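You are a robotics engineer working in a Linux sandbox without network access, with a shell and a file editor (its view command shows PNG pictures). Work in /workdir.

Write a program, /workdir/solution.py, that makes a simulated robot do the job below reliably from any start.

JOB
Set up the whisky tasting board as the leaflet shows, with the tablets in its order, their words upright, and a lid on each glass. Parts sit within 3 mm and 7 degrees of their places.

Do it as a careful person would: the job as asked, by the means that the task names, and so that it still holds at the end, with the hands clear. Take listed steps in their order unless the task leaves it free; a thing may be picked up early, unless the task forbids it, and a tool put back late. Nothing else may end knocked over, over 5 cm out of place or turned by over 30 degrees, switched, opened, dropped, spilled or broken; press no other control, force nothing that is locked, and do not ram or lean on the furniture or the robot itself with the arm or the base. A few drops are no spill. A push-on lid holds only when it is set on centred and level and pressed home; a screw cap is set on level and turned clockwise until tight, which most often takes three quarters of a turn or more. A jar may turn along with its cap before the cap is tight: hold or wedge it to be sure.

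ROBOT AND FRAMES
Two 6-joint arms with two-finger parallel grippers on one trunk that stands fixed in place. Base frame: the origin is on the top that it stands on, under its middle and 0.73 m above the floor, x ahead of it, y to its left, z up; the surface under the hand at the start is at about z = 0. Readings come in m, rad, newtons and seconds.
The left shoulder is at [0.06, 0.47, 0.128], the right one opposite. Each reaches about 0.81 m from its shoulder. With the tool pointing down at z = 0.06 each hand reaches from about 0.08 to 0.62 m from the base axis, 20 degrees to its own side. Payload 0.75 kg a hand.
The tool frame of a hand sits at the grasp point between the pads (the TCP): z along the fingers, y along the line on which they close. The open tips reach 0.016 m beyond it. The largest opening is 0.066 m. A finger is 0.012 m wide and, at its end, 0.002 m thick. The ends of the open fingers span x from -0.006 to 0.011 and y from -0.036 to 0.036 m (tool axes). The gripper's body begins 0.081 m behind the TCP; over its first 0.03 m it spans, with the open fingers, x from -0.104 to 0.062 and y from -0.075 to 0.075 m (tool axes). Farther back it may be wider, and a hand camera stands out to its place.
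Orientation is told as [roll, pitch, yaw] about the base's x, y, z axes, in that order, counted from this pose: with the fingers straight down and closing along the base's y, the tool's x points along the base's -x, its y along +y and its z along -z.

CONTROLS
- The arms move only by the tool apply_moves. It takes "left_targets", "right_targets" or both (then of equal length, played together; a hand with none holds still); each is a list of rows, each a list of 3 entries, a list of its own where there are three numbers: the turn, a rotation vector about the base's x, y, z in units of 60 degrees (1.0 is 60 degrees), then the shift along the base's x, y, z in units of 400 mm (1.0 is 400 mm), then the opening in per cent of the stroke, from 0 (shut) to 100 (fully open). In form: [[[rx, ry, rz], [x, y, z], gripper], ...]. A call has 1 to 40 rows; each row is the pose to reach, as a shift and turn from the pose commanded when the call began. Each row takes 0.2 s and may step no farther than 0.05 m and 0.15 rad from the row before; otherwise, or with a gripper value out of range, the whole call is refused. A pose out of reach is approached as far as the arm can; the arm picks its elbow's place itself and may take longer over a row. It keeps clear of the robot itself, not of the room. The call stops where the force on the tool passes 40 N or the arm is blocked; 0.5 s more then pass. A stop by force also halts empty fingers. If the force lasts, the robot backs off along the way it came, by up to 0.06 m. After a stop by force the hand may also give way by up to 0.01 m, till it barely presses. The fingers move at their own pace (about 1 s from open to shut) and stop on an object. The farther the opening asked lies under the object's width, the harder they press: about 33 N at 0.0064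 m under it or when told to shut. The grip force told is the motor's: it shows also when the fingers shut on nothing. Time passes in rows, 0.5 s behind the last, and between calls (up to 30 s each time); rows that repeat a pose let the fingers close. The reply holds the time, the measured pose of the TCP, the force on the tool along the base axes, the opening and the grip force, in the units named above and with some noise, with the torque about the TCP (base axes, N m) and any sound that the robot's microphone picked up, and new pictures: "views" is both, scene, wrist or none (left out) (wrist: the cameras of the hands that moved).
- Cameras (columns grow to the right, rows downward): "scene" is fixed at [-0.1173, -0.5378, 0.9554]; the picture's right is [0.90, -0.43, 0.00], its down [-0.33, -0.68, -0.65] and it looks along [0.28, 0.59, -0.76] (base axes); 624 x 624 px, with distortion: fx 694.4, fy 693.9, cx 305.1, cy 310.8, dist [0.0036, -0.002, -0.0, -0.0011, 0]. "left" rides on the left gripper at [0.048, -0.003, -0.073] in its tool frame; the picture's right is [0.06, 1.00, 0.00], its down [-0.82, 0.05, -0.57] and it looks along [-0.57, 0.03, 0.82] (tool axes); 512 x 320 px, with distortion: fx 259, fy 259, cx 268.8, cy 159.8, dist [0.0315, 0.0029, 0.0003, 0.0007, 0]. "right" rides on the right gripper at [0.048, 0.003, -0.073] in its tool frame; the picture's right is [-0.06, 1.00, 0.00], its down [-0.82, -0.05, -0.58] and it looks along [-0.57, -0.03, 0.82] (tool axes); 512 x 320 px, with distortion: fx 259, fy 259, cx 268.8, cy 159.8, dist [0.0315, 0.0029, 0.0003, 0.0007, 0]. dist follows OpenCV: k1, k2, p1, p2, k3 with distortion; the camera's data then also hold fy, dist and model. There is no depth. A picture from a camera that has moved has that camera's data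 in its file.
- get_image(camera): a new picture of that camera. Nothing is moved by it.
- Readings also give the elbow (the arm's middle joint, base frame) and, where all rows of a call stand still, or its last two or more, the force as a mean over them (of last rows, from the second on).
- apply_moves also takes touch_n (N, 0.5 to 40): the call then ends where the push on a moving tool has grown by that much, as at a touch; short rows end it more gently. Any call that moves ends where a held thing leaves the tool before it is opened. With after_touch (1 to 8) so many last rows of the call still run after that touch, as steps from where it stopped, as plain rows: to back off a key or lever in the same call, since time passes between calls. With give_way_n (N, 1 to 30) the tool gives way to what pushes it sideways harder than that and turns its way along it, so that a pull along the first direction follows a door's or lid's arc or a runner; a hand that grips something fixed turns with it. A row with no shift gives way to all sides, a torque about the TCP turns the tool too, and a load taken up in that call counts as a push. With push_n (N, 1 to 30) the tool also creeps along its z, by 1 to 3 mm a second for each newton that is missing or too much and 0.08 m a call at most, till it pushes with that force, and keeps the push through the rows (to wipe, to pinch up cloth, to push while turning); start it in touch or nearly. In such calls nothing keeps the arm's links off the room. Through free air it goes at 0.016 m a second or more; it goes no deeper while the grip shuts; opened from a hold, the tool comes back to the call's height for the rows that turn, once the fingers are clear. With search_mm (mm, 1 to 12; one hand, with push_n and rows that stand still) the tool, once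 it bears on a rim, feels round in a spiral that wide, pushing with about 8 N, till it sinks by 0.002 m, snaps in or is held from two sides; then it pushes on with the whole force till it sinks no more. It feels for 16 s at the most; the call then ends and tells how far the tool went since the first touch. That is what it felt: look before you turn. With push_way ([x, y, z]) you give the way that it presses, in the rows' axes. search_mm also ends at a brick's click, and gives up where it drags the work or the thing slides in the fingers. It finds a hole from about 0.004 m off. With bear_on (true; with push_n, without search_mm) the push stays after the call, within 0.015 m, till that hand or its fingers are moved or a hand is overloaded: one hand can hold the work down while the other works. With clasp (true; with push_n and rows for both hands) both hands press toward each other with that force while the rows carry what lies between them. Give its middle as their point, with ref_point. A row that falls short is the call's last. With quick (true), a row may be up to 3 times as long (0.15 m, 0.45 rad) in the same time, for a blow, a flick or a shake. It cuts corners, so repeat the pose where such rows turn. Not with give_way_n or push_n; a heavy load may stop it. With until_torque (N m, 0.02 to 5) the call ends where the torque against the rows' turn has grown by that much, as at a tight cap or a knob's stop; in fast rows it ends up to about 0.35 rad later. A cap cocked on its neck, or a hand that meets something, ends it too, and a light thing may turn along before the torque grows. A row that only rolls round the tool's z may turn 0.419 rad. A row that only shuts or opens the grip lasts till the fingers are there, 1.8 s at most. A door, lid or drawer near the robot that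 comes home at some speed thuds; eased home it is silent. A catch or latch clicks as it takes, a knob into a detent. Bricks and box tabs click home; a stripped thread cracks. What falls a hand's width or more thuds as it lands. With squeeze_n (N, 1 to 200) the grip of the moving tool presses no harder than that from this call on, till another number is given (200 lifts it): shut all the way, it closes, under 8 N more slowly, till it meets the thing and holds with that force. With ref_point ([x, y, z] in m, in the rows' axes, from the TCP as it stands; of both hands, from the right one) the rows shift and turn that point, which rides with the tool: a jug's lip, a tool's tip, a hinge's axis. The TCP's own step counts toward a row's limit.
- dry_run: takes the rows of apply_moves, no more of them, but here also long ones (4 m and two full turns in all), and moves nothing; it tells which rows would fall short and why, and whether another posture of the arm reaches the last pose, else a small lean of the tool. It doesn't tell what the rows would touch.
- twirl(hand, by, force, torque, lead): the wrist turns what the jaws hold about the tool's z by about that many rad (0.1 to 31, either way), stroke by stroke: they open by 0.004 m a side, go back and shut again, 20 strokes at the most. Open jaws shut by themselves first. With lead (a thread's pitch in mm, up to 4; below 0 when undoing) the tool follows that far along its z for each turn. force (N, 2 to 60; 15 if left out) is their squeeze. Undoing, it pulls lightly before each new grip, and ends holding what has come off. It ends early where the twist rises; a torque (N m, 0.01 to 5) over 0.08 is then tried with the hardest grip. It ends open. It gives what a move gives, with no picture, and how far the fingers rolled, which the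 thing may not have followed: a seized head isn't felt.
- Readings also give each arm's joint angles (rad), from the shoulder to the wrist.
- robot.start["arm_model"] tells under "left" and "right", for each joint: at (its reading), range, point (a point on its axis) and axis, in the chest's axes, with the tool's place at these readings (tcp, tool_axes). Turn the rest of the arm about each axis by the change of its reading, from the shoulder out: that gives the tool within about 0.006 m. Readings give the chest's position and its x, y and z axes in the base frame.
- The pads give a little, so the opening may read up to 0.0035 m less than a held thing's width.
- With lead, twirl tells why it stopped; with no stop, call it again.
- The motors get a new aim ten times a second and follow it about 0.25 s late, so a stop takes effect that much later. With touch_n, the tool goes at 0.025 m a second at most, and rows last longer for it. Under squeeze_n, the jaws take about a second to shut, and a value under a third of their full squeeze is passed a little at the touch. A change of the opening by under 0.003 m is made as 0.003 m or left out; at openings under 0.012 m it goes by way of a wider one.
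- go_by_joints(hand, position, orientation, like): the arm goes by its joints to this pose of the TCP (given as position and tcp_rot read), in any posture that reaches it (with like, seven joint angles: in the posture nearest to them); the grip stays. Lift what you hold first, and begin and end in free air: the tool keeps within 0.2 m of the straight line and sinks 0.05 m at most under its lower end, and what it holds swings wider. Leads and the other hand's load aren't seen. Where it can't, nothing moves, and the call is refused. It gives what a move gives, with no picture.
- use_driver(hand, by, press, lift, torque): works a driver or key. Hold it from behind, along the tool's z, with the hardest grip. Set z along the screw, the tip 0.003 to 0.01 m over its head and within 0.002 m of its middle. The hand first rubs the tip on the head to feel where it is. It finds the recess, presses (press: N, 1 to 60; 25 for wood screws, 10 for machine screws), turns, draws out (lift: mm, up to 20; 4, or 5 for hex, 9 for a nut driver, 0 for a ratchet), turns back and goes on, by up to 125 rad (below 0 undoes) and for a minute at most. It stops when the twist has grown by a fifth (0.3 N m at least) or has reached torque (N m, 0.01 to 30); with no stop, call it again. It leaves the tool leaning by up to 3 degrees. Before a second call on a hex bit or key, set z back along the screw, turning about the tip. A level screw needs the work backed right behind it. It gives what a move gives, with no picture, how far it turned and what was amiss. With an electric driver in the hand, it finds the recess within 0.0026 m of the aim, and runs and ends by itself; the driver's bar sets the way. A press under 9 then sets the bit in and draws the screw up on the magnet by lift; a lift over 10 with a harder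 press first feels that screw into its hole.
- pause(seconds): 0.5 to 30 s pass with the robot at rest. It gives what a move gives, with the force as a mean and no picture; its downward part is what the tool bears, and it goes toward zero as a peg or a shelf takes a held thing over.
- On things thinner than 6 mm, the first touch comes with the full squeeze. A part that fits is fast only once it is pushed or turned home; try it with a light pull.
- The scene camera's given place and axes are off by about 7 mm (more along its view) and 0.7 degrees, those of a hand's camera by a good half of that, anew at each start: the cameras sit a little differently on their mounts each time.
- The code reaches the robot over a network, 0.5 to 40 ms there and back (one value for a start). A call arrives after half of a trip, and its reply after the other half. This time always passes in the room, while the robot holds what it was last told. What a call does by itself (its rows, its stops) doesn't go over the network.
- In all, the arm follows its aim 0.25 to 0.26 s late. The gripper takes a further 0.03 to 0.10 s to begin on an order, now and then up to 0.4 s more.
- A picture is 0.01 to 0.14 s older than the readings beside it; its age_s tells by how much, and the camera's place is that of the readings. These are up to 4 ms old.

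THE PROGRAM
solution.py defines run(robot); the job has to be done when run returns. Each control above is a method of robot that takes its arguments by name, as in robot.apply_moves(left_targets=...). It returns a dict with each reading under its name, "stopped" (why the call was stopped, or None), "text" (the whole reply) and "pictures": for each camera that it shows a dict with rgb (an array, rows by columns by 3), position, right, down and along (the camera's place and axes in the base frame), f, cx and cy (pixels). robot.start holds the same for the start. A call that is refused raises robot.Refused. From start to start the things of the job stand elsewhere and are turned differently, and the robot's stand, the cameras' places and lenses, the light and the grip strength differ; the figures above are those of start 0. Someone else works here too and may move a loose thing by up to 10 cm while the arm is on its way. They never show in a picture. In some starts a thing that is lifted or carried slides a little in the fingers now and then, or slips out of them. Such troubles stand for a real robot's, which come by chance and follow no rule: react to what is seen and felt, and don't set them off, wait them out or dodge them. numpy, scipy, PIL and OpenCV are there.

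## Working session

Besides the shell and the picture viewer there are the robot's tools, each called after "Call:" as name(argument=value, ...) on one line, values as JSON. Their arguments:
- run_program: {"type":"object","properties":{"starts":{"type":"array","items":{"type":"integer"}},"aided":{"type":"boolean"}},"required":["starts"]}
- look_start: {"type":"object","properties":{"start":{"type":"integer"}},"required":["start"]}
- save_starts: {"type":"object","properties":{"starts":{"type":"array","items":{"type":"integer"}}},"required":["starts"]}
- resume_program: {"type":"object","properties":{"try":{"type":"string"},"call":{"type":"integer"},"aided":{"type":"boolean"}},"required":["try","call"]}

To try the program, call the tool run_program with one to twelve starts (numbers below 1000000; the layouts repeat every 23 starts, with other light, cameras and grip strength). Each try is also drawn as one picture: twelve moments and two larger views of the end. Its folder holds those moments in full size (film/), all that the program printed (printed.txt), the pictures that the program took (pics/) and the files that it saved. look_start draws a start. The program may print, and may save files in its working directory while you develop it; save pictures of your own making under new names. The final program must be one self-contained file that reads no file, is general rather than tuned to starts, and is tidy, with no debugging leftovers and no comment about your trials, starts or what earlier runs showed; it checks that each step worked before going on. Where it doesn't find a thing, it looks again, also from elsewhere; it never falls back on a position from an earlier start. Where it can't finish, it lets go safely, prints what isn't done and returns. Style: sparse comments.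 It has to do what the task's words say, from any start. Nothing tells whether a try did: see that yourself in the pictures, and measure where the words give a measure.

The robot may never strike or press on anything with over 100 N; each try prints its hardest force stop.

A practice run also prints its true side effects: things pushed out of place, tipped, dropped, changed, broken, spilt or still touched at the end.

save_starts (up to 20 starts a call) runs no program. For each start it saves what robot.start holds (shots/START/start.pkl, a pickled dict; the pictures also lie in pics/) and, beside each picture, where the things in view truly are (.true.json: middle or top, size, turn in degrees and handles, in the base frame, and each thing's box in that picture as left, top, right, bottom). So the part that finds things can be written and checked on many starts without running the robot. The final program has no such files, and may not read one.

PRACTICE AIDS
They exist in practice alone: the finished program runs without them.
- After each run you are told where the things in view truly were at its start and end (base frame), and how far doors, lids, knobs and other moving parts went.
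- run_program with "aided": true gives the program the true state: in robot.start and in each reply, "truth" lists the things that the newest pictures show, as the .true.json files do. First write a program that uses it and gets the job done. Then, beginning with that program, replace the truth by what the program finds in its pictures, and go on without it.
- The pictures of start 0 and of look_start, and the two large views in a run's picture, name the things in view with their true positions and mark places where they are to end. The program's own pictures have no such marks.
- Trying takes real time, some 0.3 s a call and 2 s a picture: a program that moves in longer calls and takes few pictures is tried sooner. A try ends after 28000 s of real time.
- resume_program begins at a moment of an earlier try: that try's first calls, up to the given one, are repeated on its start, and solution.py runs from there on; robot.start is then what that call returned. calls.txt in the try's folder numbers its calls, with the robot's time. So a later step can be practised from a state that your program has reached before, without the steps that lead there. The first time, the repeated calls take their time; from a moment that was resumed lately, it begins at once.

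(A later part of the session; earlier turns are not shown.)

View /workdir/tmp/a.png

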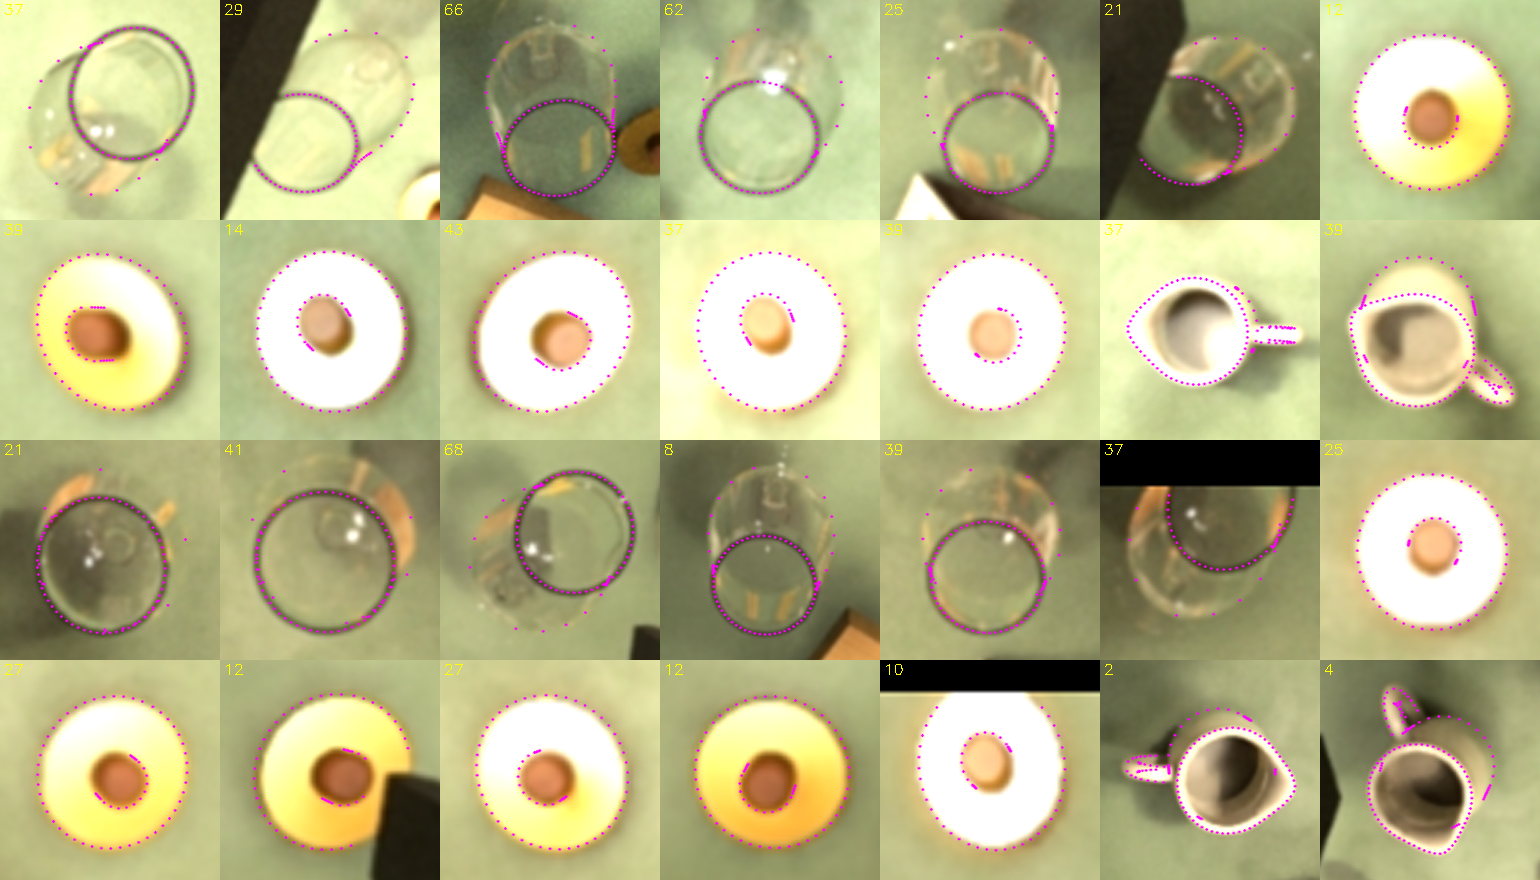

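```bash
cd /workdir && ls -la . src dev exp tmp runs | head -120 && wc -l src/*.py
```

```text
.:
total 140
drwxr-xr-x 10 agent agent  4096 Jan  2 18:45 .
drwxr-xr-x 22 root  root   4096 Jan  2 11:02 ..
drwxr-xr-x  2 agent agent  4096 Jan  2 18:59 dev
drwxr-xr-x  2 agent agent  4096 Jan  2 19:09 exp
drwxr-xr-x  2 agent agent  4096 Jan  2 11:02 pics
drwxr-xr-x 25 agent agent  4096 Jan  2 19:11 runs
drwxr-xr-x 25 agent agent  4096 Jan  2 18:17 shots
-rw-r--r--  1 agent agent 94743 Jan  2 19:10 solution.py
drwxr-xr-x  2 agent agent  4096 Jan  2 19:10 src
drwxr-xr-x  3 agent agent  4096 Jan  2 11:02 start0
drwxr-xr-x  2 agent agent  4096 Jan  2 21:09 tmp

dev:
total 24
drwxr-xr-x  2 agent agent 4096 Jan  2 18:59 .
drwxr-xr-x 10 agent agent 4096 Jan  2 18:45 ..
-rw-r--r--  1 agent agent  838 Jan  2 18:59 build.py
-rw-r--r--  1 agent agent  688 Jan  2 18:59 fake.py
-rw-r--r--  1 agent agent 3368 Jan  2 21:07 lib.py
-rw-r--r--  1 agent agent 1230 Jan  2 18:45 wrap.py

exp:
total 36
drwxr-xr-x  2 agent agent 4096 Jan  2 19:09 .
drwxr-xr-x 10 agent agent 4096 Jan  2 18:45 ..
-rw-r--r--  1 agent agent 1599 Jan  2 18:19 base.py
-rw-r--r--  1 agent agent 1387 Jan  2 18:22 kin.py
-rw-r--r--  1 agent agent 1594 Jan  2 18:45 servo.py
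-rw-r--r--  1 agent agent  355 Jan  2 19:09 survey.py
-rw-r--r--  1 agent agent 5268 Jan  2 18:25 vis0.py
-rw-r--r--  1 agent agent 2132 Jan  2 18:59 wide.py

runs:
total 100
drwxr-xr-x 25 agent agent 4096 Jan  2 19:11 .
drwxr-xr-x 10 agent agent 4096 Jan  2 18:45 ..
drwxr-xr-x  4 agent agent 4096 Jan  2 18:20 003_start0
drwxr-xr-x  4 agent agent 4096 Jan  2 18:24 004_start0
drwxr-xr-x  4 agent agent 4096 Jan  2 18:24 004_start1
drwxr-xr-x  4 agent agent 4096 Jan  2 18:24 004_start2
drwxr-xr-x  4 agent agent 4096 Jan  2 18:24 004_start4
drwxr-xr-x  4 agent agent 4096 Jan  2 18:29 005_start0
drwxr-xr-x  4 agent agent 4096 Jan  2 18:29 005_start1
drwxr-xr-x  4 agent agent 4096 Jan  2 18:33 006_start0
drwxr-xr-x  4 agent agent 4096 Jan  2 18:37 007_start0
drwxr-xr-x  4 agent agent 4096 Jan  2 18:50 008_start1
drwxr-xr-x  4 agent agent 4096 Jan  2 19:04 009_start0
drwxr-xr-x  4 agent agent 4096 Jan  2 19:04 009_start11
drwxr-xr-x  4 agent agent 4096 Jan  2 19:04 009_start18
drwxr-xr-x  4 agent agent 4096 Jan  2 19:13 010_start25
drwxr-xr-x  4 agent agent 4096 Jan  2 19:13 010_start26
drwxr-xr-x  4 agent agent 4096 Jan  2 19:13 010_start28
drwxr-xr-x  4 agent agent 4096 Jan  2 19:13 010_start31
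drwxr-xr-x  4 agent agent 4096 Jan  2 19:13 010_start32
drwxr-xr-x  4 agent agent 4096 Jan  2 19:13 010_start36
drwxr-xr-x  4 agent agent 4096 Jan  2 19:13 010_start37
drwxr-xr-x  4 agent agent 4096 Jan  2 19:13 010_start38
drwxr-xr-x  4 agent agent 4096 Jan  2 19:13 010_start40
drwxr-xr-x  4 agent agent 4096 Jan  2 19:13 010_start44

src:
total 72
drwxr-xr-x  2 agent agent  4096 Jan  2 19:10 .
drwxr-xr-x 10 agent agent  4096 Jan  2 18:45 ..
-rw-r--r--  1 agent agent  2421 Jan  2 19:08 a_geom.py
-rw-r--r--  1 agent agent  7330 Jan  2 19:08 b_arm.py
-rw-r--r--  1 agent agent  7530 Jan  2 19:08 c_space.py
-rw-r--r--  1 agent agent 13942 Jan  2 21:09 d_view.py
-rw-r--r--  1 agent agent  4733 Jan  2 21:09 e_shapes.py
-rw-r--r--  1 agent agent  6434 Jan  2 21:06 f_calib.py
-rw-r--r--  1 agent agent  1806 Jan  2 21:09 g_scene.py
-rw-r--r--  1 agent agent  4582 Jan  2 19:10 h_motion.py

tmp:
total 77628
drwxr-xr-x  2 agent agent     4096 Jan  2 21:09 .
drwxr-xr-x 10 agent agent     4096 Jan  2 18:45 ..
-rw-r--r--  1 agent agent 52442570 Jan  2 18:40 V7.pkl
-rw-r--r--  1 agent agent  1394964 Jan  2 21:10 a.png
-rw-r--r--  1 agent agent  3726217 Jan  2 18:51 b.png
-rw-r--r--  1 agent agent  1861654 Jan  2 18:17 c.png
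-rw-r--r--  1 agent agent   132213 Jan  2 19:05 c1.pkl
-rw-r--r--  1 agent agent     1042 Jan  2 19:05 c1.py
-rw-r--r--  1 agent agent     1651 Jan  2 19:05 c2.py
-rw-r--r--  1 agent agent     3373 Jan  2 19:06 c3.py
-rw-r--r--  1 agent agent     2659 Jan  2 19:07 c4.py
-rw-r--r--  1 agent agent     1437 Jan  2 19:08 c5.py
-rw-r--r--  1 agent agent     9853 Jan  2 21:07 cal.pkl
-rw-r--r--  1 agent agent  3312855 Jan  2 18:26 cal1.pkl
-rw-r--r--  1 agent agent     1381 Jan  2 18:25 cal1.py
-rw-r--r--  1 agent agent  3220190 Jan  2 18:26 cal2.pkl
-rw-r--r--  1 agent agent     2861 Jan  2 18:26 cal2.py
-rw-r--r--  1 agent agent     3824 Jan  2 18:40 cal3.py
-rw-r--r--  1 agent agent      695 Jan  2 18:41 fing.py
-rw-r--r--  1 agent agent     2698 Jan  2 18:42 fing2.py
-rw-r--r--  1 agent agent      788 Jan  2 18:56 hand.py
-rw-r--r--  1 agent agent     1079 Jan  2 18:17 lay.py
-rw-r--r--  1 agent agent  3454166 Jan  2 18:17 m0.png
-rw-r--r--  1 agent agent  3430418 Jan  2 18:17 m1.png
-rw-r--r--  1 agent agent  3490746 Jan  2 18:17 m2.png
-rw-r--r--  1 agent agent  2894041 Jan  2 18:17 m3.png
-rw-r--r--  1 agent agent      772 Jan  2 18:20 mo.py
-rw-r--r--  1 agent agent      519 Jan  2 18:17 mont.py
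-rw-r--r--  1 agent agent      911 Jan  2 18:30 plot.py
-rw-r--r--  1 agent agent      944 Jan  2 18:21 rect.py
-rw-r--r--  1 agent agent      688 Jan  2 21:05 s1.py
-rw-r--r--  1 agent agent     1403 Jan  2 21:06 s2.py
-rw-r--r--  1 agent agent     1766 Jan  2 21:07 s3.py
-rw-r--r--  1 agent agent     1081 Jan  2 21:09 s4.py
-rw-r--r--  1 agent agent      319 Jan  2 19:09 t.py
  100 src/a_geom.py
  151 src/b_arm.py
  157 src/c_space.py
  260 src/d_view.py
  114 src/e_shapes.py
  137 src/f_calib.py
   36 src/g_scene.py
  101 src/h_motion.py
 1056 total
```

```bash
cd /workdir && cat src/a_geom.py src/b_arm.py src/c_space.py
```

```text
"""Sets up the whisky tasting board: tablets, glasses, lids and jug, in the leaflet's order."""
import copy
from collections import namedtuple

import cv2
import numpy as np
from scipy.interpolate import BSpline, make_interp_spline
from scipy.optimize import least_squares
from scipy.spatial.transform import Rotation

MM = 1e-3
DEG = np.pi / 180
X, Y, Z = np.eye(3)
TOOL_DOWN = np.diag([-1.0, 1.0, -1.0])


class Trouble(Exception):
    """A step did not work out."""


# ---------------------------------------------------------------- geometry

def turn(axis, angle):
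    angle = np.asarray(angle, float)
    i, j = (axis + 1) % 3, (axis + 2) % 3
    R = np.zeros(angle.shape + (3, 3))
    R[..., axis, axis] = 1
    R[..., i, i] = R[..., j, j] = np.cos(angle)
    R[..., j, i] = np.sin(angle)
    R[..., i, j] = -np.sin(angle)
    return R


def frame(R=np.eye(3), p=np.zeros(3)):
    R, p = np.asarray(R, float), np.asarray(p, float)
    T = np.zeros(np.broadcast_shapes(R.shape[:-2], p.shape[:-1]) + (4, 4))
    T[..., :3, :3], T[..., :3, 3], T[..., 3, 3] = R, p, 1
    return T


def shift(p):
    return frame(p=p)


def upright(x, y, z=0.0, yaw=0.0):
    return frame(turn(2, yaw), [x, y, z])


def twist(v):
    """Pose from a rotation vector and a shift."""
    return frame(Rotation.from_rotvec(v[..., :3]).as_matrix(), v[..., 3:])


def untwist(T):
    return np.concatenate([Rotation.from_matrix(T[..., :3, :3]).as_rotvec(), T[..., :3, 3]], -1)


inverse = np.linalg.inv
norm = np.linalg.norm


def carry(T, points):
    return points @ np.swapaxes(T[..., :3, :3], -1, -2) + T[..., None, :3, 3]


def unit(v):
    return v / (norm(v, axis=-1, keepdims=True) + 1e-12)


def wrap(angle):
    return (angle + np.pi) % (2 * np.pi) - np.pi


def yaw_of(T):
    return np.arctan2(T[1, 0], T[0, 0])


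def tilt_of(T):
    return np.arccos(np.clip(T[2, 2], -1, 1))


def gap(A, B):
    return norm(A[:2, 3] - B[:2, 3])


def tool_pose(state):
    """A state is x, y, z, yaw, pitch and roll of the tool."""
    s = np.asarray(state, float)
    return frame(turn(2, s[..., 3]) @ turn(1, s[..., 4]) @ turn(0, s[..., 5]) @ TOOL_DOWN, s[..., :3])


def circle(radius, z, count=48):
    a = np.arange(count) * 2 * np.pi / count
    return np.stack([radius * np.cos(a), radius * np.sin(a), np.full(count, float(z))], 1)


def grid(*axes):
    return np.stack(np.meshgrid(*axes, indexing="ij"), -1).reshape(-1, len(axes))


# ---------------------------------------------------------------- the arms

KINK = 0.196
WRIST_TO_TOOL = np.array([[0.0, 0, 1], [0, 1, 0], [-1, 0, 0]])
JOINT_LOW = np.array([-170, -95, 30, -150, 12, -165]) * DEG
JOINT_HIGH = np.array([170, 66, 170, 150, 121, 165]) * DEG
FULL_OPENING = 66 * MM
DEAD_BAND = np.array([0.13, 0.9, 0.4, 0.2, 0.25, 0.2]) * DEG
SAG = np.array([0, -0.65, 0, 0, -0.5, 0]) * DEG


class Arm:
    """Kinematics and motion of one arm. Poses are true ones: the readings plus the calibration."""

    def __init__(self, robot, name):
        self.robot, self.name = robot, name
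        model = robot.start["arm_model"][name]
        points = np.array(model["point"] + [model["tcp"]])
        self.shoulder = points[1] + robot.start["chest position"]
        self.upper, self.fore, self.hand = (norm(points[a] - points[b]) for a, b in ((1, 3), (3, 5), (5, 7)))
        self.seat, self.offsets = np.eye(4), np.zeros(6)
        self.opening = FULL_OPENING
        foot = upright(*self.shoulder[:2])
        self.base = [Solid(foot, 0, 0.02, 0.105), Solid(foot, 0, 0.15, 0.072)]
        self.read(robot.start)
        self.command = self.forward(self.joints)
        picture = robot.start["pictures"][name]
        self.given_mount = inverse(self.command) @ camera_pose(picture)
        self.mount = self.given_mount

    def links(self, q):
        waist = turn(2, q[..., 0])
        elbow = self.shoulder + self.upper * (waist @ turn(1, q[..., 1] + KINK))[..., 2]
        corner = self.shoulder + self.upper * np.cos(KINK) * (waist @ turn(1, q[..., 1]))[..., 2]
        return corner, elbow, waist @ turn(1, q[..., 1] + q[..., 2] - np.pi / 2)

    def forward(self, q):
        _, elbow, fore = self.links(q)
        R = fore @ turn(0, q[..., 3]) @ turn(1, q[..., 4]) @ turn(0, q[..., 5]) @ WRIST_TO_TOOL
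        return frame(R, elbow + self.fore * fore[..., 0] + self.hand * R[..., 2])

    def solve(self, T):
        d = T[..., :3, 3] - self.hand * T[..., :3, 2] - self.shoulder
        a, b, c = self.upper, self.fore, norm(d, axis=-1)
        q = np.zeros(d.shape[:-1] + (6,))
        q[..., 0] = np.arctan2(d[..., 1], d[..., 0])
        lift = np.arccos(np.clip((a * a + c * c - b * b) / (2 * a * c), -1, 1))
        q[..., 1] = np.arccos(d[..., 2] / c) - lift - KINK
        q[..., 2] = np.pi + KINK - np.arccos(np.clip((a * a + b * b - c * c) / (2 * a * b), -1, 1))
        R = np.swapaxes(self.links(q)[2], -1, -2) @ T[..., :3, :3] @ WRIST_TO_TOOL.T
        q[..., 3] = np.arctan2(R[..., 1, 0], -R[..., 2, 0])
        q[..., 4] = np.arccos(np.clip(R[..., 0, 0], -1, 1))
        q[..., 5] = np.arctan2(R[..., 0, 1], R[..., 0, 2])
        return q

    def read(self, reply):
        roll, pitch, yaw = reply[self.name + "_tcp_rot"]
        self.joints = self.solve(tool_pose([*reply[self.name + "_position"], yaw, pitch, roll]))
        self.width = reply[self.name + "_gripper_width"]
        self.force = np.array(reply[self.name + "_contact_force"])

    def true_pose(self, joints):
        return self.seat @ self.forward(joints + self.offsets)

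    def joints_for(self, T):
        return self.solve(inverse(self.seat) @ T) - self.offsets

    def true_links(self, joints):
        """The shoulder, the back corner of the upper arm, the elbow and the wrist."""
        corner, elbow, fore = self.links(joints + self.offsets)
        spots = np.broadcast_arrays(self.shoulder, corner, elbow, elbow + self.fore * fore[..., 0])
        return carry(self.seat, np.stack(spots, -2))

    @property
    def pose(self):
        return self.true_pose(self.joints)

    @property
    def state(self):
        return self.state_of(self.pose)

    def state_of(self, T):
        R = T[..., :3, :3] @ TOOL_DOWN
        q = self.solve(T)
        yaw = np.arctan2(R[..., 1, 0], R[..., 0, 0])
        natural = q[..., 0] - q[..., 5]
        angles = [natural + wrap(yaw - natural), -np.arcsin(R[..., 2, 0]), np.arctan2(R[..., 2, 1], R[..., 2, 2])]
        return np.concatenate([T[..., :3, 3], np.stack(angles, -1)], -1)

    def send(self, commands, **options):
        """Plays commanded poses as rows; returns why the call was stopped, if it was."""
        steps, last = [], self.command
        for T in commands:
            rotation, move = Rotation.from_matrix(T[:3, :3] @ last[:3, :3].T).as_rotvec(), T[:3, 3] - last[:3, 3]
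            count = int(max(norm(rotation) / 0.14, norm(move) / 0.045)) + 1
            for k in np.arange(1, count + 1) / count:
                steps.append(frame(Rotation.from_rotvec(rotation * k).as_matrix() @ last[:3, :3], last[:3, 3] + move * k))
            last = T
        for first in range(0, len(steps), 40):
            part = np.array(steps[first:first + 40])
            turns = Rotation.from_matrix(part[:, :3, :3] @ self.command[:3, :3].T).as_rotvec() / (60 * DEG)
            shifts = (part[:, :3, 3] - self.command[:3, 3]) / 0.4
            grip = float(np.clip(100 * self.opening / FULL_OPENING, 0, 100))
            rows = [[r.round(7).tolist(), s.round(7).tolist(), grip] for r, s in zip(turns, shifts)]
            self.reply = reply = self.robot.apply_moves(**{self.name + "_targets": rows}, **options)
            self.read(reply)
            if reply["stopped"]:
                note("STOPPED", self.name, reply["stopped"])
                self.command = self.forward(self.joints)
                return reply["stopped"]
            self.command = part[-1]
        return None

    def glide(self, poses, **options):
        """Passes through true poses, leading each joint by what its weight and friction hold back."""
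        path = self.joints_for(np.array(poses))
        last, lead, commands = self.joints, self.solve(self.command) - self.joints, []
        for q in path:
            move = np.clip((q - last) / (0.25 * DEG), -1, 1)
            wanted = SAG + DEAD_BAND * np.sign(move)
            lead = lead + 0.7 * abs(move) * (wanted - lead)
            commands.append(self.forward(q + lead))
            last = q
        return self.send(commands, **options)

    def follow(self, states, room, pace):
        """Follows a way, slowly at its ends and where there is little room."""
        changes = np.diff(states, axis=0)
        steps = norm(changes * STRIDE, axis=1)
        done = np.cumsum(steps) - steps / 2
        speed = np.minimum(np.clip(room[1:], 8 * MM, pace), 4 * MM + 0.45 * np.minimum(done, steps.sum() - done))
        rows = np.r_[0, np.cumsum(np.maximum(steps / speed, norm(changes[:, 3:], axis=1) / 0.12) + 1e-6)]
        at = np.linspace(0, rows[-1], int(rows[-1]) + 2)[1:]
        return self.glide(tool_pose(np.stack([np.interp(at, rows, column) for column in states.T], 1)))

    def look(self):
        self.send([self.command], views="wrist")
        return View(self, self.reply["pictures"][self.name])

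    def solids(self):
        """What the other arm has to keep clear of."""
        shoulder, corner, elbow, wrist = self.true_links(self.joints)
        hand = Solid(self.pose @ shift([-0.025, 0, 0]), -0.16, 0.02, 0.06, (0.03, 0.02))
        return self.base + [rod(shoulder, corner, 0.05), rod(elbow, wrist, 0.05), hand]


def camera_pose(picture):
    axes = np.array([picture["right"], picture["down"], picture["along"]]).T
    return frame(Rotation.from_matrix(axes).as_matrix(), picture["position"])




# ---------------------------------------------------------------- free space

class Solid:
    """A box with rounded upright edges; without flat sides it is a cylinder."""

    def __init__(self, pose, low, high, radius=0.0, half=(0.0, 0.0)):
        self.pose, self.low, self.high, self.radius, self.half = pose, low, high, radius, half
        self.back = inverse(pose).astype(np.float32)
        ends = [(-h - radius, h + radius) for h in half]
        corners = carry(pose, grid(*ends, (low, high)))
        self.bounds = corners.min(0), corners.max(0)

    def moved(self, T):
        return Solid(T @ self.pose, self.low, self.high, self.radius, self.half)

    def distance(self, points):
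        x, y, z = self.back[:3, :3] @ points.T + self.back[:3, 3:]
        x, y = abs(x) - self.half[0], abs(y) - self.half[1]
        side = np.sqrt(np.maximum(x, 0) ** 2 + np.maximum(y, 0) ** 2) + np.minimum(np.maximum(x, y), 0) - self.radius
        end = np.maximum(self.low - z, z - self.high)
        return np.sqrt(np.maximum(side, 0) ** 2 + np.maximum(end, 0) ** 2) + np.minimum(np.maximum(side, end), 0)


def block(low, high):
    low, high = np.array(low, float), np.array(high, float)
    middle = (low + high) / 2
    return Solid(upright(*middle[:2]), low[2], high[2], half=(high - middle)[:2])


def rod(a, b, radius):
    z = unit(b - a)
    x = unit(np.cross(z, X if abs(z[0]) < 0.9 else Y))
    return Solid(frame(np.stack([x, np.cross(z, x), z], 1), a), -radius, norm(b - a) + radius, radius)


def beads(first, last, count):
    """A row of balls, each as x, y, z and radius, from millimetres."""
    return np.linspace(first, last, count) * MM


FINGER_BALLS = np.vstack([
    beads((0, 1, 13, 2.8), (-22, 8, -48, 8), 7),
    beads((7, 1, 13, 2.8), (24, 24, -58, 12), 8),
    beads((26, 10, -64, 13), (-16, 18, -68, 15), 3),
])
BODY_BALLS = np.vstack([
    beads((12, -58, -97, 19), (12, 58, -97, 19), 6),
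    beads((-14, -58, -97, 19), (-14, 58, -97, 19), 6),
    beads((48, -5, -76, 17), (48, 5, -88, 17), 2),
    beads((-50, 0, -112, 26), (-85, -6, -108, 28), 2),
    beads((-85, 6, -108, 28), (-85, 0, -135, 28), 2),
    beads((0, 0, -125, 40), (0, 0, -186, 42), 3),
])
LINK_SHARES = np.array([[0.5, 0.5, 0, 0], [0, 1, 0, 0]] + [[0, 0, 1 - k, k] for k in (0, 0.2, 0.4, 0.6, 0.8)])
LINK_RADII = np.array([35, 60, 40, 38, 38, 42, 42]) * MM
REACH_OUT = 50 * MM


def hand_balls(opening):
    finger = FINGER_BALLS + [0, opening / 2, 0, 0]
    return np.vstack([finger, finger * [1, -1, 1, 1], BODY_BALLS])


def ball_gaps(solids, centres, radii):
    """The free distance round each set of balls, up to REACH_OUT."""
    points = centres.reshape(-1, 3).astype(np.float32)
    radii = np.broadcast_to(radii, centres.shape[:-1]).ravel().astype(np.float32)
    gaps = np.full(len(points), REACH_OUT, np.float32)
    reach = radii + np.float32(REACH_OUT)
    low, high = np.ascontiguousarray(points.T - reach), np.ascontiguousarray(points.T + reach)
    for solid in solids:
        (x0, y0, z0), (x1, y1, z1) = np.float32(solid.bounds)
        near = np.flatnonzero((low[2] < z1) & (low[0] < x1) & (low[1] < y1) & (high[0] > x0) & (high[1] > y0) & (high[2] > z0))
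        if len(near):
            gaps[near] = np.minimum(gaps[near], solid.distance(points[near]) - radii[near])
    return gaps.reshape(centres.shape[:-1]).min(-1)


class Space:
    """Where one arm may be, with a given opening and load, among the given solids."""

    def __init__(self, arm, solids, opening, load=None):
        self.arm, self.solids = arm, solids
        self.balls = hand_balls(opening) if load is None else np.vstack([hand_balls(opening), load])

    def room(self, states):
        """Clearance of each state; it is negative where the joints can't reach."""
        states = np.asarray(states, float)
        flat = states.reshape(-1, 6)
        arm, T = self.arm, tool_pose(flat)
        q = arm.joints_for(T)
        q[:, 5] = q[:, 0] - flat[:, 3] + wrap(q[:, 5] - q[:, 0] + flat[:, 3])
        slack = np.minimum(q - JOINT_LOW, JOINT_HIGH - q).min(-1) - 2 * DEG
        room = np.minimum(slack * 0.3 + 8 * MM, REACH_OUT)
        room[slack < 0] = slack[slack < 0] * 0.3 - 20 * MM
        ok = slack >= 0
        if ok.any():
            hand = ball_gaps(self.solids + arm.base, carry(T[ok], self.balls[:, :3]), self.balls[:, 3])
            links = ball_gaps(self.solids, LINK_SHARES @ arm.true_links(q[ok]), LINK_RADII)
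            room[ok] = np.minimum(room[ok], np.minimum(hand, links))
        return room.reshape(states.shape[:-1])

    def polar(self, states):
        d = states[..., :2] - self.arm.shoulder[:2]
        return np.concatenate([np.stack([norm(d, axis=-1), np.arctan2(d[..., 1], d[..., 0])], -1), states[..., 2:]], -1)

    def unpolar(self, s):
        xy = self.arm.shoulder[:2] + s[..., :1] * np.stack([np.cos(s[..., 1]), np.sin(s[..., 1])], -1)
        return np.concatenate([xy, s[..., 2:]], -1)

    def route(self, start, goal, cruise=0.0, steady=False):
        """A smooth way between two states as (states, clearances), or None.

        It keeps the tool above cruise where it can; if steady, the pitch changes no more than it must.
        """
        rng = np.random.default_rng(0)
        a, b = self.polar(start), self.polar(goal)
        ends = self.room([start, goal])
        far = norm(goal[:3] - start[:3])
        share = np.array([0, 0, 0.15, 0.5, 0.85, 1, 1])[:, None]
        mean = a + share * (b - a)
        mean[1:-1, 2] = np.maximum(mean[1:-1, 2], min(max(a[2], b[2], cruise), min(a[2], b[2]) + far))
        spread = np.array([0.03, 0.08, 0.05, 0.2, 0.03 if steady else 0.15, 0]) * np.array([0, 0.5, 1, 1.3, 1, 0.5, 0])[:, None]
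        count = int(np.clip(20 + far / 0.015 + abs(b[3] - a[3]) / 0.2, 24, 56))
        best = np.inf, None, None
        for attempt in range(14):
            scale = np.array([0.3, 0.6, 1.0, 1.6])[np.arange(48) % 4, None, None] * (0.5 if best[1] is not None else 1)
            knots = mean + spread * scale * rng.normal(size=(48, 7, 6))
            knots[0] = mean
            ways = self.unpolar(spline(count) @ knots)
            room = self.room(ways)
            steps = norm(np.diff(ways, axis=1) * STRIDE, axis=-1)
            out = [norm((ways - end) * STRIDE, axis=-1) for end in (start, goal)]
            needed = np.minimum(np.minimum(ends[0] - 1.5 * MM + 0.08 * out[0], ends[1] - 1.5 * MM + 0.08 * out[1]), 10 * MM)
            wanted = np.minimum(np.minimum(ends[0] + 0.5 * out[0], ends[1] + 0.5 * out[1]), 35 * MM)
            level = np.minimum(cruise, np.minimum(*(end[2] + 2 * norm(ways[..., :2] - end[:2], axis=-1) for end in (start, goal))))
            lack = np.maximum(needed - room, 0).max(1)
            cost = (steps.sum(1) + 40 * np.maximum(wanted - room, 0).mean(1) + 5 * np.maximum(wanted - room, 0).max(1)
                    + 10 * np.maximum(level - ways[..., 2], 0).mean(1) + (lack > 0) * (2 + 50 * lack))
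            i = cost.argmin()
            mean = knots[i]
            if lack[i] == 0:
                gain, best = best[0] - cost[i], (cost[i], ways[i], room[i])
                if gain < 0.02 or cost[i] < 1.1 * steps[i].sum():
                    break
        return None if best[1] is None else best[1:]


STRIDE = np.array([1, 1, 1, 0.08, 0.15, 0.15])


def spline(count, knots=7):
    """Weights that turn knots into a smooth line from the first to the last."""
    ticks = np.r_[0, 0, np.linspace(0, 1, knots - 1), 1, 1]
    return BSpline(ticks, np.eye(knots), 2)(np.linspace(0, 1, count))
```

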